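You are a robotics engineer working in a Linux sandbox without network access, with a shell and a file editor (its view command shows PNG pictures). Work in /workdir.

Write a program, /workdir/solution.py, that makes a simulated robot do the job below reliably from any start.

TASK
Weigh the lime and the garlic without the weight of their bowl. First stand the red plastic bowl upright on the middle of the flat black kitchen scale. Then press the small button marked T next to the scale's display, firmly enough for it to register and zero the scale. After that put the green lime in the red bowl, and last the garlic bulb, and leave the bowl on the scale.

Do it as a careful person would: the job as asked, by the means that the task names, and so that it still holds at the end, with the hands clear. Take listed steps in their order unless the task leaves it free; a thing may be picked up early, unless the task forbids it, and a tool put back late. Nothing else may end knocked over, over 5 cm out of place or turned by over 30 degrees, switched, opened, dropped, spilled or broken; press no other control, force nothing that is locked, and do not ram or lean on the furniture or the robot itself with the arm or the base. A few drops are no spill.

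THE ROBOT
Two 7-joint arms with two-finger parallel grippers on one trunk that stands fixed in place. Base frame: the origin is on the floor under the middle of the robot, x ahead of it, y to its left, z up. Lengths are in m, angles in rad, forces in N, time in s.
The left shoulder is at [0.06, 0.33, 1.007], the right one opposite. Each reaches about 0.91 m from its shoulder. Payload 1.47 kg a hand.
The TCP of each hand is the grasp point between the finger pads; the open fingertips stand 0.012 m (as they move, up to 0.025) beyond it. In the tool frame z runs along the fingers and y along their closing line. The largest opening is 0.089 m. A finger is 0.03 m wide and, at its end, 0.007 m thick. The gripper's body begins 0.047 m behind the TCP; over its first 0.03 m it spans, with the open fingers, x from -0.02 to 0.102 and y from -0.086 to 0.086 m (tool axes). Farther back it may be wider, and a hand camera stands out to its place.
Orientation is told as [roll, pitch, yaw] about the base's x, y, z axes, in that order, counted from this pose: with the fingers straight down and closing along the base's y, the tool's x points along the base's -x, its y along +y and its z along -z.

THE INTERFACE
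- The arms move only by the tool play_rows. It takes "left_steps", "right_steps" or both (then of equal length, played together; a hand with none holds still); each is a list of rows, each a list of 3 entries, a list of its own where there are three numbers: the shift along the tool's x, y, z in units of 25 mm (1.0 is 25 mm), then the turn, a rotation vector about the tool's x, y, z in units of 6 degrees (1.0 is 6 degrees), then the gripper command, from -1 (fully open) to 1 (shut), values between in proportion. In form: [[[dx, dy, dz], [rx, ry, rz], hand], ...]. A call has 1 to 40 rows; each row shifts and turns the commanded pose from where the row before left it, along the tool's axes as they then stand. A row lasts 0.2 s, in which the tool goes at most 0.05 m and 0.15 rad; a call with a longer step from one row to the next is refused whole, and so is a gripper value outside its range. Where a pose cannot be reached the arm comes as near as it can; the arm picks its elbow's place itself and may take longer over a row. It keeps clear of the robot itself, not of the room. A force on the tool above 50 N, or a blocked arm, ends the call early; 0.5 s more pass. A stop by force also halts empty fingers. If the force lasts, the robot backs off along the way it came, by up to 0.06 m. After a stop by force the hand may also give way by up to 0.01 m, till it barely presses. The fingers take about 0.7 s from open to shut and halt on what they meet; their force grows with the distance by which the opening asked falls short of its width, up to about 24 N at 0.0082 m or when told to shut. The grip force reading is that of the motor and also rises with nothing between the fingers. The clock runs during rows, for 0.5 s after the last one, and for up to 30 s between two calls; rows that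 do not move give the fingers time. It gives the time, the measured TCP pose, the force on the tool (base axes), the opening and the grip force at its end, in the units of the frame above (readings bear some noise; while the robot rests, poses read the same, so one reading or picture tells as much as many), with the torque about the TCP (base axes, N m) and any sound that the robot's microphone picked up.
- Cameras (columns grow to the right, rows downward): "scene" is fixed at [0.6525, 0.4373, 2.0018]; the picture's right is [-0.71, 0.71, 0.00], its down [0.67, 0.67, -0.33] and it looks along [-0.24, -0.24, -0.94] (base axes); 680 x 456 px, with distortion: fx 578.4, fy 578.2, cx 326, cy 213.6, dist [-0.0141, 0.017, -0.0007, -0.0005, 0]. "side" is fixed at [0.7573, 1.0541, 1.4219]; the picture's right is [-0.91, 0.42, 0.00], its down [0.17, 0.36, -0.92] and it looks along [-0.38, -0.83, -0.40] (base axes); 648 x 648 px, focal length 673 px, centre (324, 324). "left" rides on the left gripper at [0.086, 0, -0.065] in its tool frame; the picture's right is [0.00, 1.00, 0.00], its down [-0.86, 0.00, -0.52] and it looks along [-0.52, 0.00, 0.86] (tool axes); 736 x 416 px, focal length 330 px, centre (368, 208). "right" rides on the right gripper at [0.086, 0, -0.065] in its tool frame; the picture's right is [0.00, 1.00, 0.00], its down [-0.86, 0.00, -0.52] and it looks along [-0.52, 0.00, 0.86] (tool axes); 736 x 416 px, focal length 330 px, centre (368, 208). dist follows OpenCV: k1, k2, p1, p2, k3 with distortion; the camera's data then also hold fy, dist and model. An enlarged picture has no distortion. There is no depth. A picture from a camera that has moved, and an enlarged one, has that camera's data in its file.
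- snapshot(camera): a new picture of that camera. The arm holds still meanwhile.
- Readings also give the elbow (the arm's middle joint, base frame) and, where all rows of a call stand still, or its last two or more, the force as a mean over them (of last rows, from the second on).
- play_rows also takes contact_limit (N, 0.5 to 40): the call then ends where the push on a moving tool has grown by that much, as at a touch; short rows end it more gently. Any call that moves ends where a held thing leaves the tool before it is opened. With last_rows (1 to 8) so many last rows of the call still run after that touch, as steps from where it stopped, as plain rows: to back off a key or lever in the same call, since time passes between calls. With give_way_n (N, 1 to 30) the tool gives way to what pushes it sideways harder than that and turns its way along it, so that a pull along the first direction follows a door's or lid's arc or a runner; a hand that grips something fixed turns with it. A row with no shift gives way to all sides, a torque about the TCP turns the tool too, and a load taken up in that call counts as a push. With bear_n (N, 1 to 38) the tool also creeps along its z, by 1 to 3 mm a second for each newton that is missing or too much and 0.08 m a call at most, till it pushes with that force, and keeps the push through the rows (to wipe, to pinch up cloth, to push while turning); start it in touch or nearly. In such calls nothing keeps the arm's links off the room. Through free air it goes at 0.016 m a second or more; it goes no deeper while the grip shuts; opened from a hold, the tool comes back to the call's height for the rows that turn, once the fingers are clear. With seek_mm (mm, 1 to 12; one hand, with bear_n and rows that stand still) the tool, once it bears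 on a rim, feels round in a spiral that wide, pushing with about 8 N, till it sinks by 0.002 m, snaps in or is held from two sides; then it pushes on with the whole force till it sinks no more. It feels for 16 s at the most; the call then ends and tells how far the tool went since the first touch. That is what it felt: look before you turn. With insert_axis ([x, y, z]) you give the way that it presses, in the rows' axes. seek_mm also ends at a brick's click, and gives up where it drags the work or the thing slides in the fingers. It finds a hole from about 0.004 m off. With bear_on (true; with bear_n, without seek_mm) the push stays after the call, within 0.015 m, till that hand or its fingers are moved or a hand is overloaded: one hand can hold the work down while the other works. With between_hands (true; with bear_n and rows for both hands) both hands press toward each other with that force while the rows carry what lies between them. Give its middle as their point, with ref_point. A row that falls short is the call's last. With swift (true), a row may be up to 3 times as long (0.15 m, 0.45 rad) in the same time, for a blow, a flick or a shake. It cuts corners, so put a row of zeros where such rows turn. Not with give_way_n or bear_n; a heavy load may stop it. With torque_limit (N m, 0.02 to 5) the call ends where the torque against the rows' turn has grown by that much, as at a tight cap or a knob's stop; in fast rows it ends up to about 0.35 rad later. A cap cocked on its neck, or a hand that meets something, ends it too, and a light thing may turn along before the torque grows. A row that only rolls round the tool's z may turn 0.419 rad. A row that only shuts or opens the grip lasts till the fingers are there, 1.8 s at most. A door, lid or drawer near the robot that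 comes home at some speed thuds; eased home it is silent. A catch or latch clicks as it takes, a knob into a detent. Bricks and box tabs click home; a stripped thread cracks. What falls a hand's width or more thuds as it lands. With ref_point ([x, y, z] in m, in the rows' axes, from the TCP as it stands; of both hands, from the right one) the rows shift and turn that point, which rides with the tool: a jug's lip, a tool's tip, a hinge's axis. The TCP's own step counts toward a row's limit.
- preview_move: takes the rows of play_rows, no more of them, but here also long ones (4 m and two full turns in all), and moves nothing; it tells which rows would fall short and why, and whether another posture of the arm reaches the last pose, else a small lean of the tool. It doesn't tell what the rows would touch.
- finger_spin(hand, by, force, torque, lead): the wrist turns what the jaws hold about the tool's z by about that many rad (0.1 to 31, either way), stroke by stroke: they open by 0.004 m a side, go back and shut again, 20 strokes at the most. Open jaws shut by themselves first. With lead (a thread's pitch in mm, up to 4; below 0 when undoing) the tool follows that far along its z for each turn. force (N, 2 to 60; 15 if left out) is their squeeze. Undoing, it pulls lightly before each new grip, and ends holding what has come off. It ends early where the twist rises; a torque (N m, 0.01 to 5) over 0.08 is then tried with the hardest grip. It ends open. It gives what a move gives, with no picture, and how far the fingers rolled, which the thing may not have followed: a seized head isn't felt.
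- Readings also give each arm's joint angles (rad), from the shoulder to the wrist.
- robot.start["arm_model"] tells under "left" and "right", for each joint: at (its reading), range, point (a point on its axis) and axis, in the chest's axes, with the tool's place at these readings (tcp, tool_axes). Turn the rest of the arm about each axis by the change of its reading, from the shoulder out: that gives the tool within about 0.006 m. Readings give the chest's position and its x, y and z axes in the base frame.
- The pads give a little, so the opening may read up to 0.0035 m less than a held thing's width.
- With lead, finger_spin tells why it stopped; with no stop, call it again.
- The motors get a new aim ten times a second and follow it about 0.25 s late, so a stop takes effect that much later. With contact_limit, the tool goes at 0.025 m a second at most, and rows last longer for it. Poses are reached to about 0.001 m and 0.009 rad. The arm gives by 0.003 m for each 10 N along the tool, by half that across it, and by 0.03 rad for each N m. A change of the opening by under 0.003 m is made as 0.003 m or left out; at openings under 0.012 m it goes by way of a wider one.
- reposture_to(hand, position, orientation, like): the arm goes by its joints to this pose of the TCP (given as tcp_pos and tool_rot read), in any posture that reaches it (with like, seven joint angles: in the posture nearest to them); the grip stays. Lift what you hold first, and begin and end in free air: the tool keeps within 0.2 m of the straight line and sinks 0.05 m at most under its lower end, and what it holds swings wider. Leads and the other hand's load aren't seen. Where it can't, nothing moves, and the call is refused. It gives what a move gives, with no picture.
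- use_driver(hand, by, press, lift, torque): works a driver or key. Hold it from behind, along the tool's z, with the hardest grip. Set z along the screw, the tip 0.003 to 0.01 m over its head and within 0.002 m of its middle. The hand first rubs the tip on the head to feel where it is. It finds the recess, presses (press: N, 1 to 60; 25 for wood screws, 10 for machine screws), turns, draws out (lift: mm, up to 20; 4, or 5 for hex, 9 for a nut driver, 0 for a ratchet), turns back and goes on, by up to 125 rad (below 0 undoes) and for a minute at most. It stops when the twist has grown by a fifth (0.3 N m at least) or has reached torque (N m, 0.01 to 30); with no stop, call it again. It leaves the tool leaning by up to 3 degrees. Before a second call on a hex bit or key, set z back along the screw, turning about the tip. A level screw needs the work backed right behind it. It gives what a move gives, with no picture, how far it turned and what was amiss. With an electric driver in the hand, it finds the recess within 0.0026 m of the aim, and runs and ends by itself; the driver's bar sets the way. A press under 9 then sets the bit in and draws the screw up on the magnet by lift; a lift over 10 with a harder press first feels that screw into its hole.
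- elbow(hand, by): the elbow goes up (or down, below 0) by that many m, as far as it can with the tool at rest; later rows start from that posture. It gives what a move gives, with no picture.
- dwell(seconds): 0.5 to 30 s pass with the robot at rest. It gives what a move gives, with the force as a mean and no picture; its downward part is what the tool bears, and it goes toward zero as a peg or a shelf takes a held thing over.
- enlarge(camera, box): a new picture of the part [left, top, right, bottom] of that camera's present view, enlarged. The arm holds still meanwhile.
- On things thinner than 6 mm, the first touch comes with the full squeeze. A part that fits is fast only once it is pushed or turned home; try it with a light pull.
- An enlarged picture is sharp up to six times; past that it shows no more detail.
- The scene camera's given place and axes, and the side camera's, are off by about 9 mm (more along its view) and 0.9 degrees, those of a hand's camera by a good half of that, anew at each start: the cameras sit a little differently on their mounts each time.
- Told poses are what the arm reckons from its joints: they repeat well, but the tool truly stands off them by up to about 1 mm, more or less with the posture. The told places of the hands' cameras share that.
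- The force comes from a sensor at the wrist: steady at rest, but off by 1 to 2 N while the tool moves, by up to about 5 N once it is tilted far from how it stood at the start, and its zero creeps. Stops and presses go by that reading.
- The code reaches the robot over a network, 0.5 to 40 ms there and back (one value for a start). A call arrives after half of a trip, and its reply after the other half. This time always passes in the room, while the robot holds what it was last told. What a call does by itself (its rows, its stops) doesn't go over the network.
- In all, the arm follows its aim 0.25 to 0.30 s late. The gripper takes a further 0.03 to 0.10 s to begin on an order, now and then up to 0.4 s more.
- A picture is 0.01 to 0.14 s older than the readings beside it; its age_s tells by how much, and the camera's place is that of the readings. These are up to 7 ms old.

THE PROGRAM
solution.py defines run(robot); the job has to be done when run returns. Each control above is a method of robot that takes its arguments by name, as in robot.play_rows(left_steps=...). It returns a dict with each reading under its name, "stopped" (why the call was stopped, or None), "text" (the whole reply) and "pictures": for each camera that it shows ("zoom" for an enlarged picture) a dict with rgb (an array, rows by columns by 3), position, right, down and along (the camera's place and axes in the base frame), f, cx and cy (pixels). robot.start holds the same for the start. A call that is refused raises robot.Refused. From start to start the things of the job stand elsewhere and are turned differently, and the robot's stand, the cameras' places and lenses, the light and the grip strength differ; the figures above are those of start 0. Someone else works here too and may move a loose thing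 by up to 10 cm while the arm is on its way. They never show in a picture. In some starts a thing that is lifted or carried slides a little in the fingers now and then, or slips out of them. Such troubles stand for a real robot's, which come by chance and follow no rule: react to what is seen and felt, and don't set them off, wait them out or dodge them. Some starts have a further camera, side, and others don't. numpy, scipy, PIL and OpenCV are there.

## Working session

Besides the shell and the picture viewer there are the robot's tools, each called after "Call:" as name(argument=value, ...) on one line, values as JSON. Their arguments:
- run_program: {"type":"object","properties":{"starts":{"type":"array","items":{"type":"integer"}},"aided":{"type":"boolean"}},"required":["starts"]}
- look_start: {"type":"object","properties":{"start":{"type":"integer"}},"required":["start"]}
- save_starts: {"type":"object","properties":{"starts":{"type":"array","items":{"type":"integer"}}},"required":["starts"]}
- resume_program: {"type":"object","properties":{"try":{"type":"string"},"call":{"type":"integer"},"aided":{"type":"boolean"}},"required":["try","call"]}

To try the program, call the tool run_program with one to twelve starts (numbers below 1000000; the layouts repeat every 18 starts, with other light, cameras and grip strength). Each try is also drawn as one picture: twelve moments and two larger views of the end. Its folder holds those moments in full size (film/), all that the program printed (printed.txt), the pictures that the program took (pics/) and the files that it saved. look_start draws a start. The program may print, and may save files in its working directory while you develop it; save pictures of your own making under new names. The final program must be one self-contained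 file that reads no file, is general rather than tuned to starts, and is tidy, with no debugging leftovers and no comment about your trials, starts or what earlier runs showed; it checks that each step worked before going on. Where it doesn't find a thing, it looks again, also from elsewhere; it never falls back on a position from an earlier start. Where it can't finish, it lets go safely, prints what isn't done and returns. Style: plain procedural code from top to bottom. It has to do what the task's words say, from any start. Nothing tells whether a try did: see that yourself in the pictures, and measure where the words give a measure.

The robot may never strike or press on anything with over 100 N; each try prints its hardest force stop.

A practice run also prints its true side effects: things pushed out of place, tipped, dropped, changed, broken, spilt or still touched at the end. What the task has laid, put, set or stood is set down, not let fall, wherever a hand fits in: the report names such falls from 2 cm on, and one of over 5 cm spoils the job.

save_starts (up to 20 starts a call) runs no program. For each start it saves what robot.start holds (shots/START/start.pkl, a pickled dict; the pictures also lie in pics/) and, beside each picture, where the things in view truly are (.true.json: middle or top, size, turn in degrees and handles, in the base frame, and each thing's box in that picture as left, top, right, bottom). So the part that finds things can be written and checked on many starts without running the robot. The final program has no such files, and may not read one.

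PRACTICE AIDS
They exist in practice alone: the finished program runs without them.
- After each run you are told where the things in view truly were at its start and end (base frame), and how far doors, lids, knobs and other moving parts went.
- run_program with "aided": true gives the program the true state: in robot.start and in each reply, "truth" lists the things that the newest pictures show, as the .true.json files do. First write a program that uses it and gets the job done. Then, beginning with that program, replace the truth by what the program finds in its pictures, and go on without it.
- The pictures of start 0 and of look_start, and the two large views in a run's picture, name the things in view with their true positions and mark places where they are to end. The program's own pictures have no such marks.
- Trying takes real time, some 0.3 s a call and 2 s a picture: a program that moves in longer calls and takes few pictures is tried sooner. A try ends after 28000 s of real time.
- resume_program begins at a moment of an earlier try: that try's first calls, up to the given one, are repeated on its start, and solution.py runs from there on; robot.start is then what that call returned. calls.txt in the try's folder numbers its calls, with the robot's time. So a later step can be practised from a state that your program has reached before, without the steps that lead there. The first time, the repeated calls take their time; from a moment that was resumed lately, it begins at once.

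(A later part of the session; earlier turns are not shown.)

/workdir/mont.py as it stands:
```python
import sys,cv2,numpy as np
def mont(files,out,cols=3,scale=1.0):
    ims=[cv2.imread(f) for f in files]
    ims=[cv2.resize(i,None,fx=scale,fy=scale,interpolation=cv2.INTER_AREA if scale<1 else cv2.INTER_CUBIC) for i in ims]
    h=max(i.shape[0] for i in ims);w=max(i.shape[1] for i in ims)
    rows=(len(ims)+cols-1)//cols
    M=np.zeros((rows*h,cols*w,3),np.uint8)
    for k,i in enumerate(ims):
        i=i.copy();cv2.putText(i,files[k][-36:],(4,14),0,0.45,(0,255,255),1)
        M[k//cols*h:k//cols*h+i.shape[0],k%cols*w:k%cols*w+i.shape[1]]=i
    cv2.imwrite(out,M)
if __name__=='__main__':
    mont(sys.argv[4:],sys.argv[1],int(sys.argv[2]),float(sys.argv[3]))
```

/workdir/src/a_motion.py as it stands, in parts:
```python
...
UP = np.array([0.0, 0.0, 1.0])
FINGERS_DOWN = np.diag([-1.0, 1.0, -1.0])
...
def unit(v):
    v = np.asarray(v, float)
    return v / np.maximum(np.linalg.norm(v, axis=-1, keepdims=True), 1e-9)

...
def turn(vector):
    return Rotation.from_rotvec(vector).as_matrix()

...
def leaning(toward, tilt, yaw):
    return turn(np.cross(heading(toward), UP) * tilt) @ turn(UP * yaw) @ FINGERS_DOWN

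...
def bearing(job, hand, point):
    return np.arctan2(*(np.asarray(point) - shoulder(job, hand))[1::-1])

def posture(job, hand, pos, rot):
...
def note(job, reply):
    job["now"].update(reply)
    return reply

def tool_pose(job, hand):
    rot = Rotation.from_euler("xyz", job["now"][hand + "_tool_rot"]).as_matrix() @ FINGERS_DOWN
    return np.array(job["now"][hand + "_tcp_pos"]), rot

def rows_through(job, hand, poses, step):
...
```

View /workdir/m1.png

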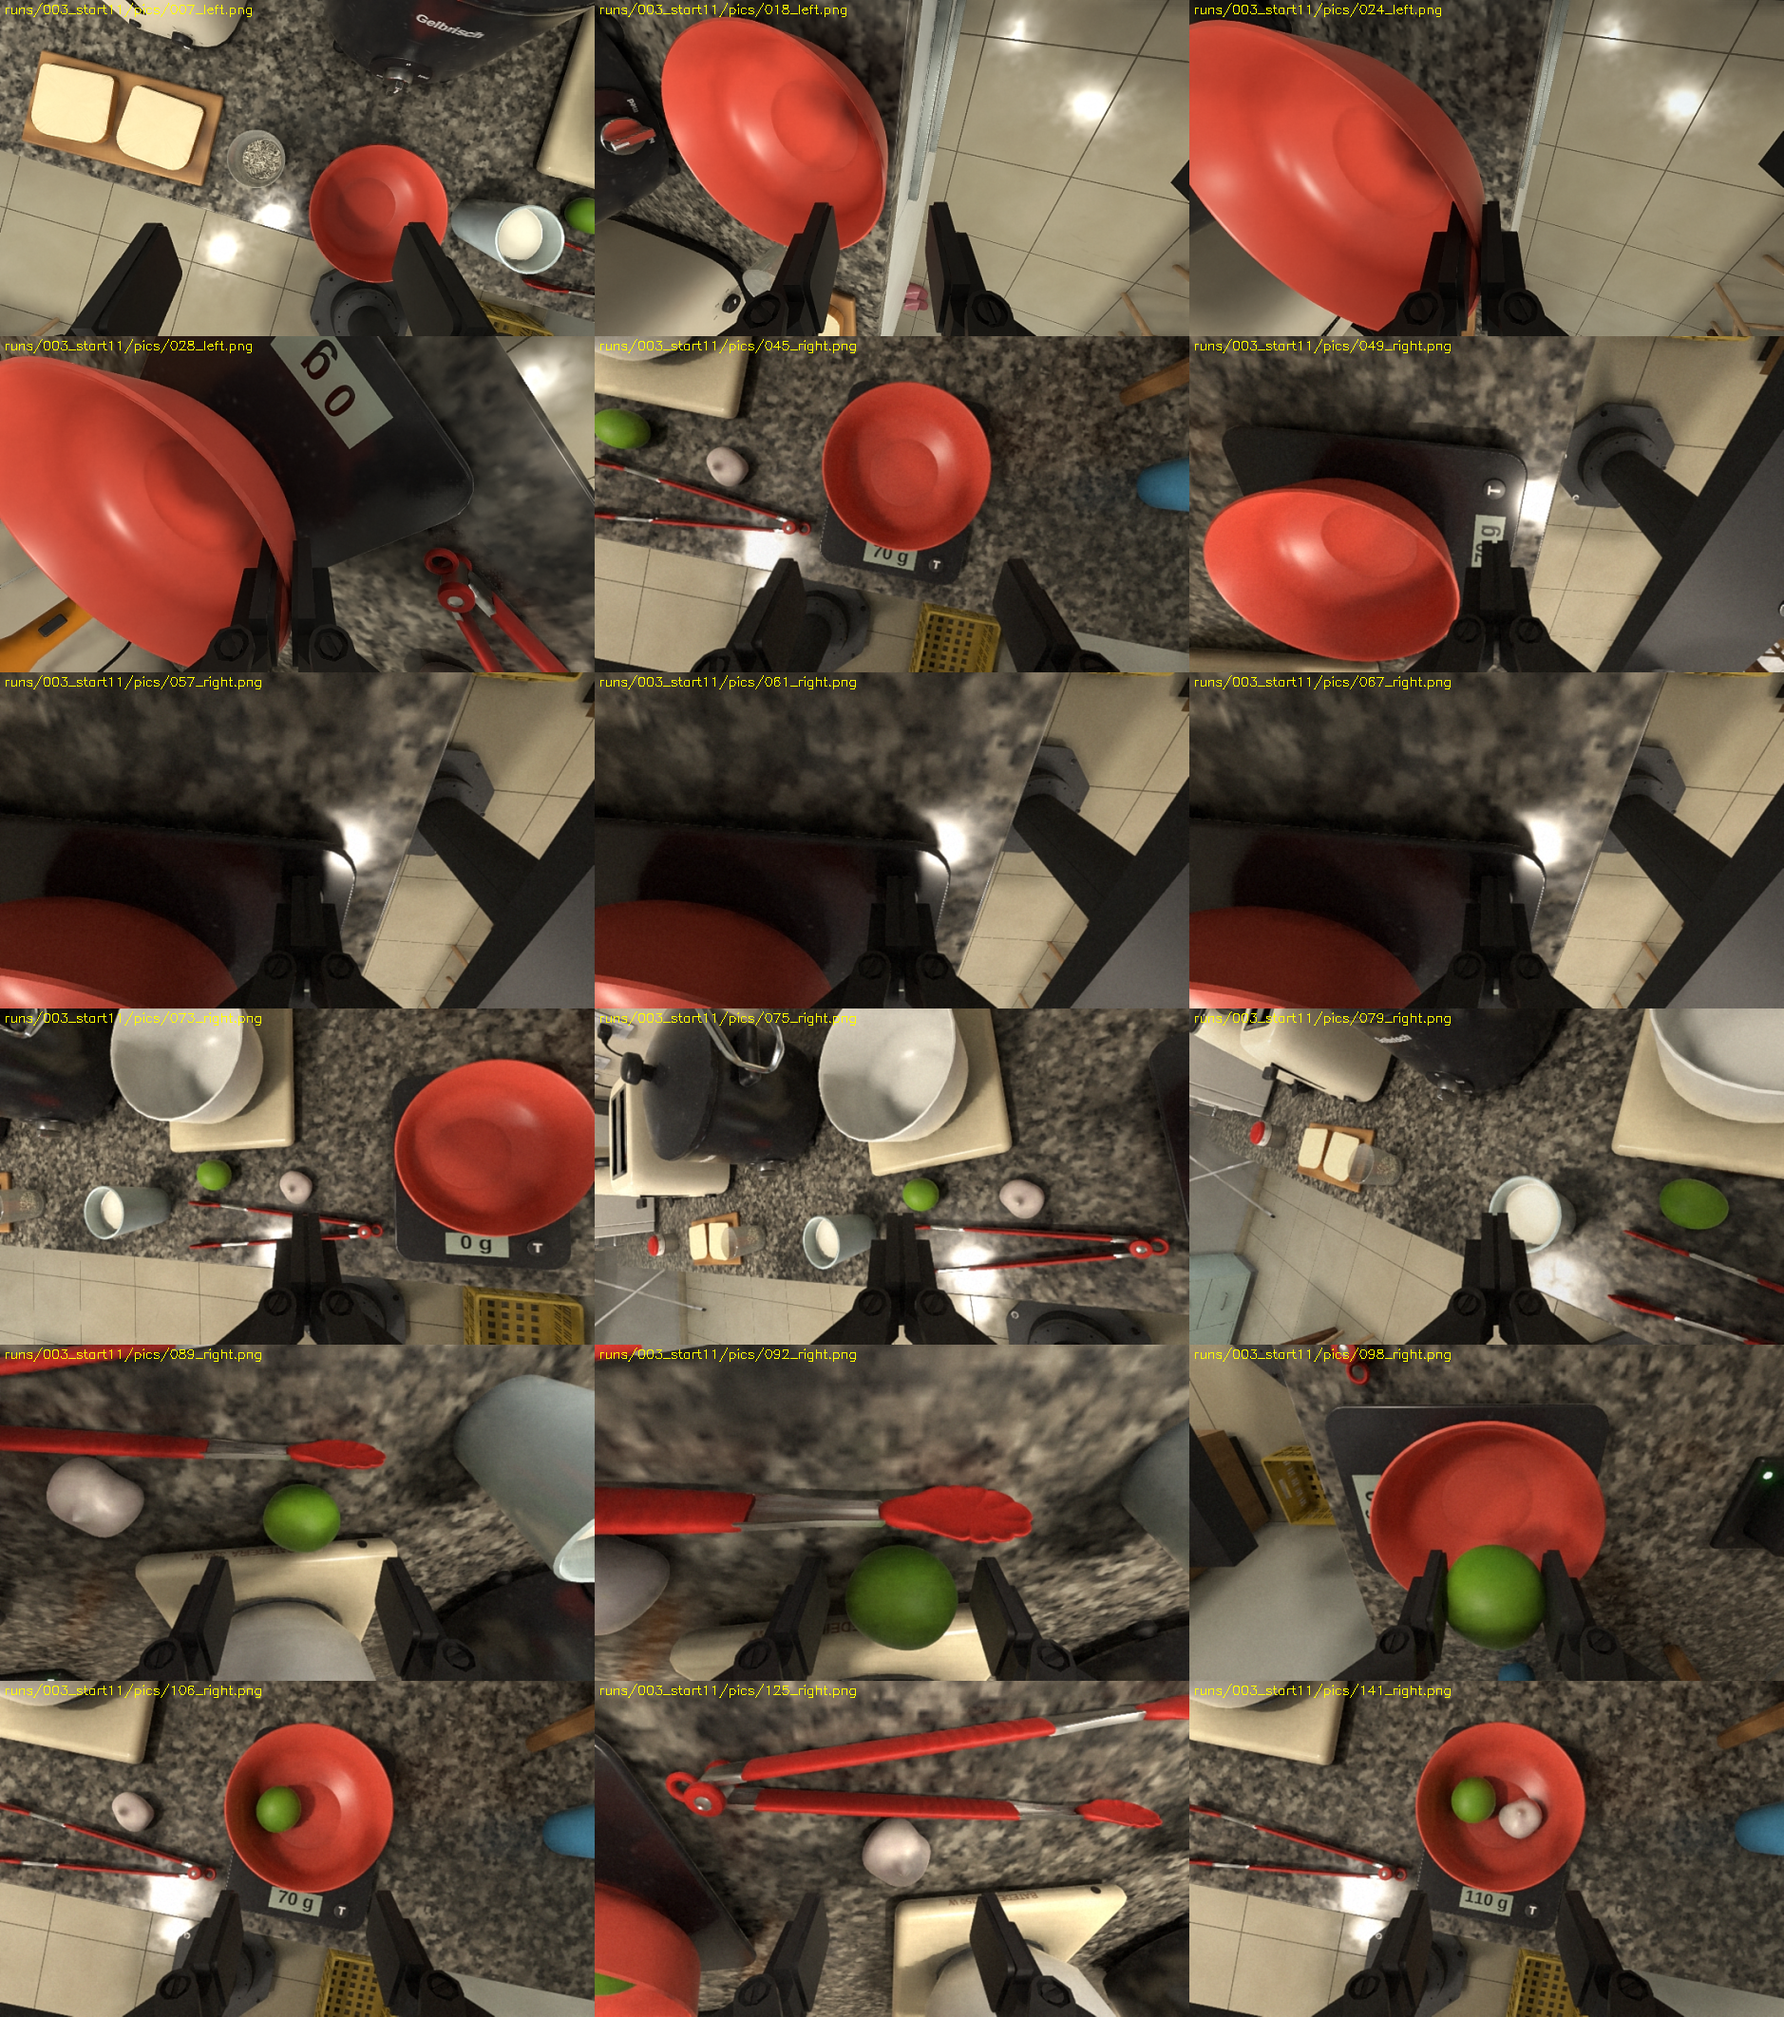

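View /workdir/m2.png

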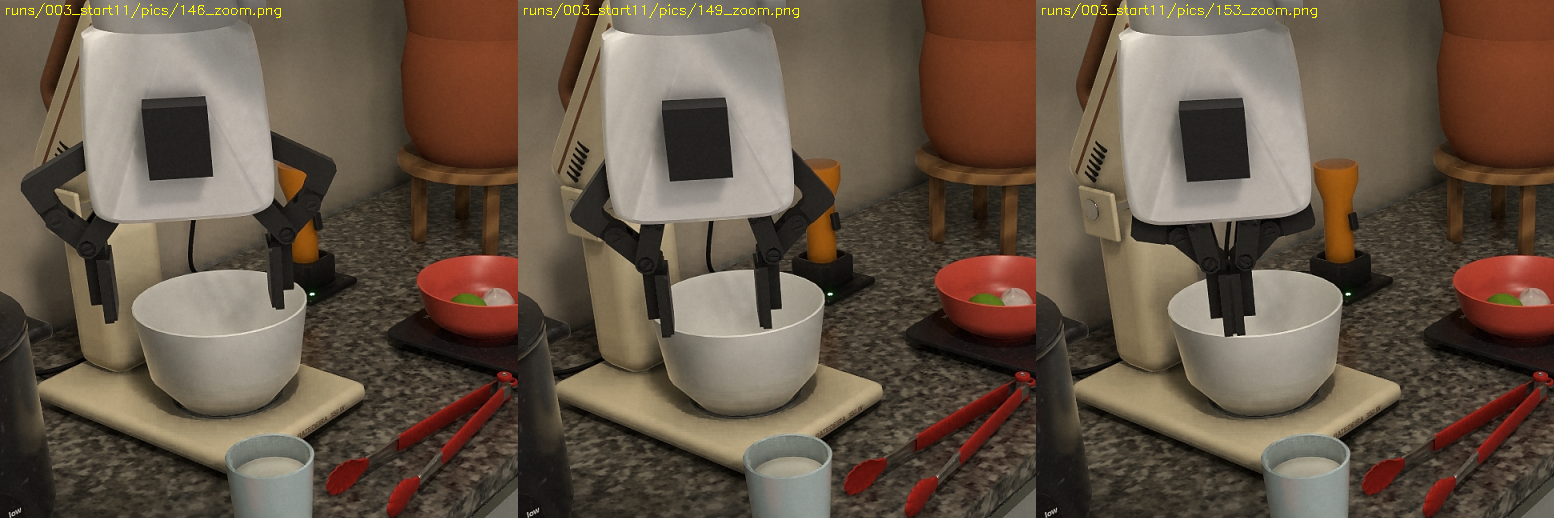

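```bash
cd /workdir; cat > src/z_rec.py <<'E'
import pickle
def run(robot):
    job={'robot':robot,'now':dict(robot.start),'model':robot.start['arm_model'],'opening':{'left':0.0,'right':0.0}}
    T={t['name']:t for t in robot.start['truth']}
    pan=np.array(T['kitchen scale pan']['top']);edge=pan[0]-0.648+0.48
    log=[]
    def snap(c,tag):
        r=robot.snapshot(camera=c); log.append((tag,c,{**job['now'],**r})); return r
    def at(hand,p,tilt,rel):
        p=np.array(p,float);b=bearing(job,hand,p);return p,leaning(b,np.radians(tilt),b+np.radians(rel))
    def way(hand,p,tilt,rel):
        p0,R0=tool_pose(job,hand);tw=posture(job,hand,p0,R0)[1];r0=180-np.degrees(tw)
        t0=np.degrees(np.arccos(min(1,-R0[2,2])))
        return rows_through(job,hand,[at(hand,p0+(np.array(p)-p0)*s,t0+(tilt-t0)*s,r0+(rel-r0)*s) for s in (.34,.67,1)],0.04)
    def both(l,r,tag):
        a=way('left',*l);b=way('right',*r);n=max(len(a),len(b))+1;z=[[0,0,0],[0,0,0],1]
        q=note(job,robot.play_rows(left_steps=a+[z]*(n-len(a)),right_steps=b+[z]*(n-len(b))))
        print(q['stopped'],q['left_joint angles'],q['right_joint angles'],np.round(np.array(q['left_tcp_pos'])-l[0],3),np.round(np.array(q['right_tcp_pos'])-r[0],3))
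        snap('left',tag);snap('right',tag)
    both(([0.38,0.3,1.2],30,180),([0.38,-0.26,1.2],30,180),'a')
    both(([0.38,0.42,1.2],30,180),([0.38,-0.38,1.2],30,180),'a')
    snap('scene','s')
    for dx,y,h,tilt,rel in [(0.10,-0.34,0.25,30,150),(0.11,-0.17,0.27,40,185),(0.11,0.0,0.27,35,175),(0.0,0.03,0.22,45,210),(-0.03,-0.2,0.2,40,150)]:
        both(([edge+dx,y+0.5,0.9+h],tilt,360-rel),([edge+dx,y,0.9+h],tilt,rel if y<-0.3 else rel-30),'b')
    pickle.dump(log,open('log.pkl','wb'))
E
cat src/a_motion.py src/z_rec.py > solution.py
```

```text
(no output)
```

Call:
run_program(starts=[24], aided=true)

```text
start 24: the program ran to its end; ended at 19 s after 22 calls; force stops 0; side effects: none; picture: runs/004_start24/film.png
truly, at the start (base frame, m): plastic bowl middle [0.566, 0.384, 0.93], turned 168.0 degrees; kitchen scale pan top [0.648, -0.23, 0.918], turned -90.0 degrees; kitchen scale tare button middle [0.544, -0.285, 0.919], slid to -0.0 (shut 0.0, open 0.002); lime middle [0.677, 0.222, 0.921], turned 100.0 degrees; garlic bulb middle [0.683, -0.061, 0.918], turned -7.0 degrees; tongs middle [0.54, 0.016, 0.915], turned 90.0 degrees; cream jug middle [0.58, 0.23, 0.945], turned 90.0 degrees; mixer beater middle [0.74, 0.08, 1.17], turned to -0.0 degrees (shut 0.0, open 360.0); kitchen scale middle [0.63, -0.23, 0.909], turned -90.0 degrees
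truly, at the end (base frame, m): plastic bowl middle [0.566, 0.384, 0.93], turned 168.0 degrees; kitchen scale pan top [0.648, -0.23, 0.918], turned -90.0 degrees; kitchen scale tare button middle [0.544, -0.285, 0.919], slid to -0.0 (shut 0.0, open 0.002); lime middle [0.677, 0.222, 0.921], turned 100.0 degrees; garlic bulb middle [0.683, -0.061, 0.918], turned -7.0 degrees; cream jug middle [0.58, 0.23, 0.945], turned 90.0 degrees; kitchen scale middle [0.63, -0.23, 0.909], turned -90.0 degrees; tongs middle [0.54, 0.016, 0.915], turned 90.0 degrees; rice measuring cup middle [0.58, 0.53, 0.933], turned 90.0 degrees; rice cooker heat dial middle [0.713, 0.4, 0.952], turned to 210.0 degrees (shut 210.0, open 0.0); mixer beater middle [0.74, 0.08, 1.17], turned to -0.0 degrees (shut 0.0, open 360.0); rice cooker lid middle [0.843, 0.4, 1.115], turned -90.0 degrees; mixing bowl middle [0.77, 0.08, 0.978], turned 90.0 degrees; rice cooker middle [0.843, 0.4, 0.995], turned -90.0 degrees; bread slice middle [0.581, 0.667, 0.917]; clay filter tap middle [0.715, -0.54, 1.088], turned to 0.0 degrees (shut 0.0, open 60.0)
truly, parts that move: kitchen scale tare button slides from 0 (shut) to 2 (open) mm: -0 at the start, -0 to -0 on the way, -0 at the end; mixer beater turns from 0 (shut) to 360 (open) degrees: -0 at the start, -0 to -0 on the way, -0 at the end; rice cooker heat dial turns from 210 (shut) to 0 (open) degrees: 210 at the start, 210 to 210 on the way, 210 at the end; clay filter tap turns from 0 (shut) to 60 (open) degrees: 0 at the start, 0 to 0 on the way, 0 at the end; mixer head turns from 0 (shut) to 55 (open) degrees: 55 at the start, 55 to 55 on the way, 55 at the end; torch switch turns from -10 (shut) to 10 (open) degrees: -10 at the start, -10 to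 -10 on the way, -10 at the end; toaster browning dial turns from 0 (shut) to 250 (open) degrees: 100 at the start, 100 to 100 on the way, 100 at the end; toaster lever slides from 0 (shut) to 76 (open) mm: -0 at the start, -0 to -0 on the way, -0 at the end
None [-0.021, -0.871, 0.056, 2.253, 0.082, 1.237, -0.075] [-0.038, -0.862, 0.126, 2.243, 0.18, 1.237, -0.159] [ 0. -0. -0.] [0. 0. 0.]
None [-0.216, -0.838, -0.031, 2.239, -0.04, 1.216, 0.04] [-0.229, -0.86, 0.035, 2.246, 0.051, 1.237, -0.045] [-0.001  0.001  0.   ] [-0.001 -0.    -0.   ]
None [-0.059, -0.164, 0.344, 1.89, 0.089, 0.881, 0.457] [-0.305, -0.251, 0.251, 1.972, 0.096, 0.892, 0.456] [-0.    -0.001 -0.001] [-0.  0.  0.]
None [-0.117, -0.307, 0.103, 2.072, 0.047, 0.682, -0.12] [-0.124, -0.241, 0.374, 1.997, 0.157, 0.677, 0.326] [-0.001  0.     0.   ] [0. 0. 0.]
None [-0.288, -0.171, -0.023, 1.897, 0.005, 0.801, 0.08] [0.007, 0.068, 0.572, 1.648, -0.059, 0.819, 0.651] [0. 0. 0.] [-0. -0.  0.]
None [-0.293, -0.565, -0.138, 2.471, -0.176, 0.452, -0.387] [0.136, -0.286, 0.541, 2.206, 0.346, 0.417, -0.253] [ 0.    -0.001 -0.001] [ 0.    -0.001  0.   ]
None [-0.152, -0.827, 0.195, 2.618, 0.271, 0.654, 0.319] [-0.169, -0.796, 0.407, 2.557, 0.571, 0.682, 0.625] [-0.    -0.    -0.001] [ 0.     0.    -0.001]
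```

```bash
cd /workdir; python3 mont.py m1.png 4 0.55 $(ls runs/004_start24/pics/*.png | tail -n +5 | grep -v scene)
```

```text
(no output)
```

View /workdir/m1.png

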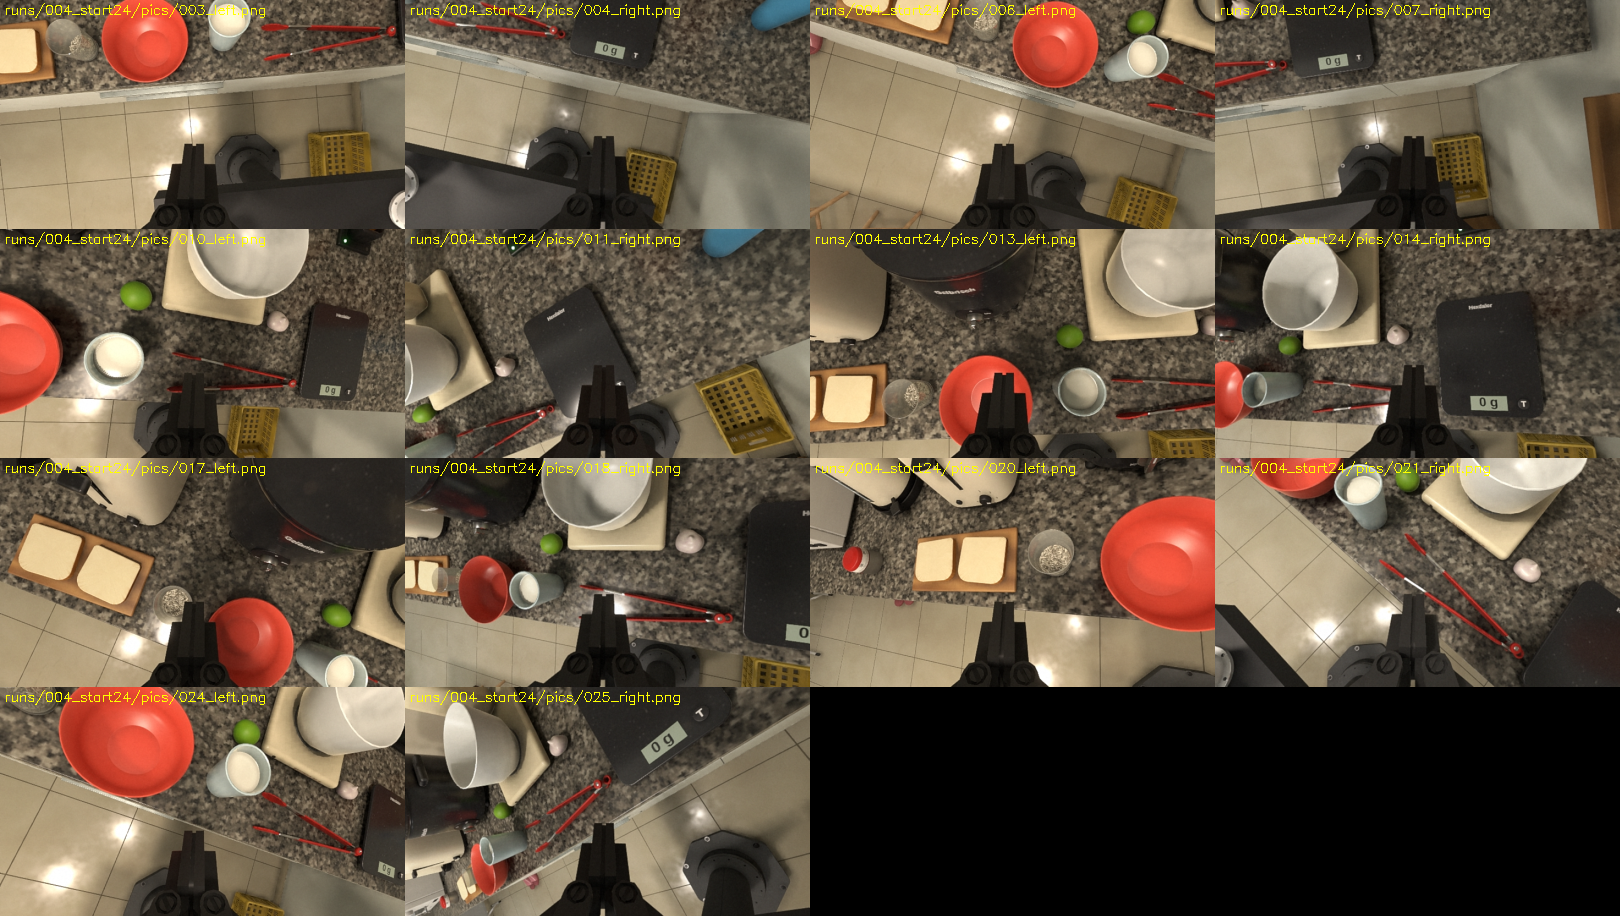

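```bash
cd /workdir; cat >> src/a_motion.py <<'E'

def lean_and_yaw(job, hand, pos, rot, twist):
    axis = np.cross(-UP, rot[:, 2])
    lean = unit(axis) * np.arctan2(np.linalg.norm(axis), -rot[2, 2])
    level = turn(-lean) @ rot @ FINGERS_DOWN
    yaw = np.arctan2(level[1, 0], level[0, 0]) - bearing(job, hand, pos)
    return lean, yaw + 2 * np.pi * np.round((np.pi - twist - yaw) / (2 * np.pi))

def swing(job, hand, pos, rot):
    here, axes = tool_pose(job, hand)
    lean0, yaw0 = lean_and_yaw(job, hand, here, axes, job["now"][hand + "_joint angles"][6])
    lean1, yaw1 = lean_and_yaw(job, hand, pos, rot, posture(job, hand, pos, rot)[1])
    poses = []
    count = int(max(abs(yaw1 - yaw0) / 0.8, np.linalg.norm(pos - here) / 0.24)) + 1
    for s in np.arange(1, count + 1) / count:
        point = here + (pos - here) * s
        yaw = bearing(job, hand, point) + yaw0 + (yaw1 - yaw0) * s
        poses.append((point, turn(lean0 + (lean1 - lean0) * s) @ turn(UP * yaw) @ FINGERS_DOWN))
    return poses
E
grep -n "joint angles" runs/003_start11/printed.txt | head -2
cat > src/z_rec.py <<'E'
import pickle
def run(robot):
    job={'robot':robot,'now':dict(robot.start),'model':robot.start['arm_model'],'opening':{'left':0.0,'right':0.0}}
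    T={t['name']:t for t in robot.start['truth']}
    pan=np.array(T['kitchen scale pan']['top']);edge=pan[0]-0.648+0.48
    log=[('0','scene',robot.start)]
    def snap(c,tag):
        r=robot.snapshot(camera=c); log.append((tag,c,{**job['now'],**r})); return r
    def way(hand,p,tilt,yaw):
        return rows_through(job,hand,swing(job,hand,np.array(p),leaning(np.radians(yaw),np.radians(tilt),np.radians(180+yaw))),0.04)
    def both(l,r,tag):
        a=way('left',*l);b=way('right',*r);n=max(len(a),len(b))+1;z=[[0,0,0],[0,0,0],1]
        q=note(job,robot.play_rows(left_steps=a+[z]*(n-len(a)),right_steps=b+[z]*(n-len(b))))
        e=max(np.abs(np.array(q['left_tcp_pos'])-l[0]).max(),np.abs(np.array(q['right_tcp_pos'])-r[0]).max())
        if e>0.003 or q['stopped']: print(q['stopped'],q['left_joint angles'],q['right_joint angles'],e)
        snap('left',tag);snap('right',tag)
    both(([0.40,0.3,1.2],50,0),([0.40,-0.26,1.2],50,0),'a')
    both(([0.40,0.40,1.2],50,0),([0.40,-0.36,1.2],50,0),'a')
    snap('scene','s')
    for dx,yl,yr,h,tilt,yaw in [(0.10,0.12,-0.36,0.28,35,-5),(0.11,0.30,-0.18,0.28,30,15),(0.11,0.48,0.0,0.28,35,0),(-0.02,0.45,0.02,0.23,48,-15),(-0.02,0.2,-0.22,0.23,48,10)]:
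        both(([edge+dx,yl,0.9+h],tilt,yaw),([edge+dx,yr,0.9+h],tilt,yaw+10),'b')
    pickle.dump(log,open('log.pkl','wb'))
E
sed -i 's|job\["now"\]\[hand + "_joint angles"\]\[6\])|job["now"][hand + "_joint angles"][6] * np.dot(job["model"][hand]["axis"][6], job["model"][hand]["tool_axes"][2]))|' src/a_motion.py
cat src/a_motion.py src/z_rec.py > solution.py
```

```text
46:left_joint angles: [0.133, -0.447, -0.318, 1.878, -0.159, 1.522, 0.152]
54:right_joint angles: [0.161, 0.079, -0.073, 2.025, 0.012, 1.035, 1.562]
```

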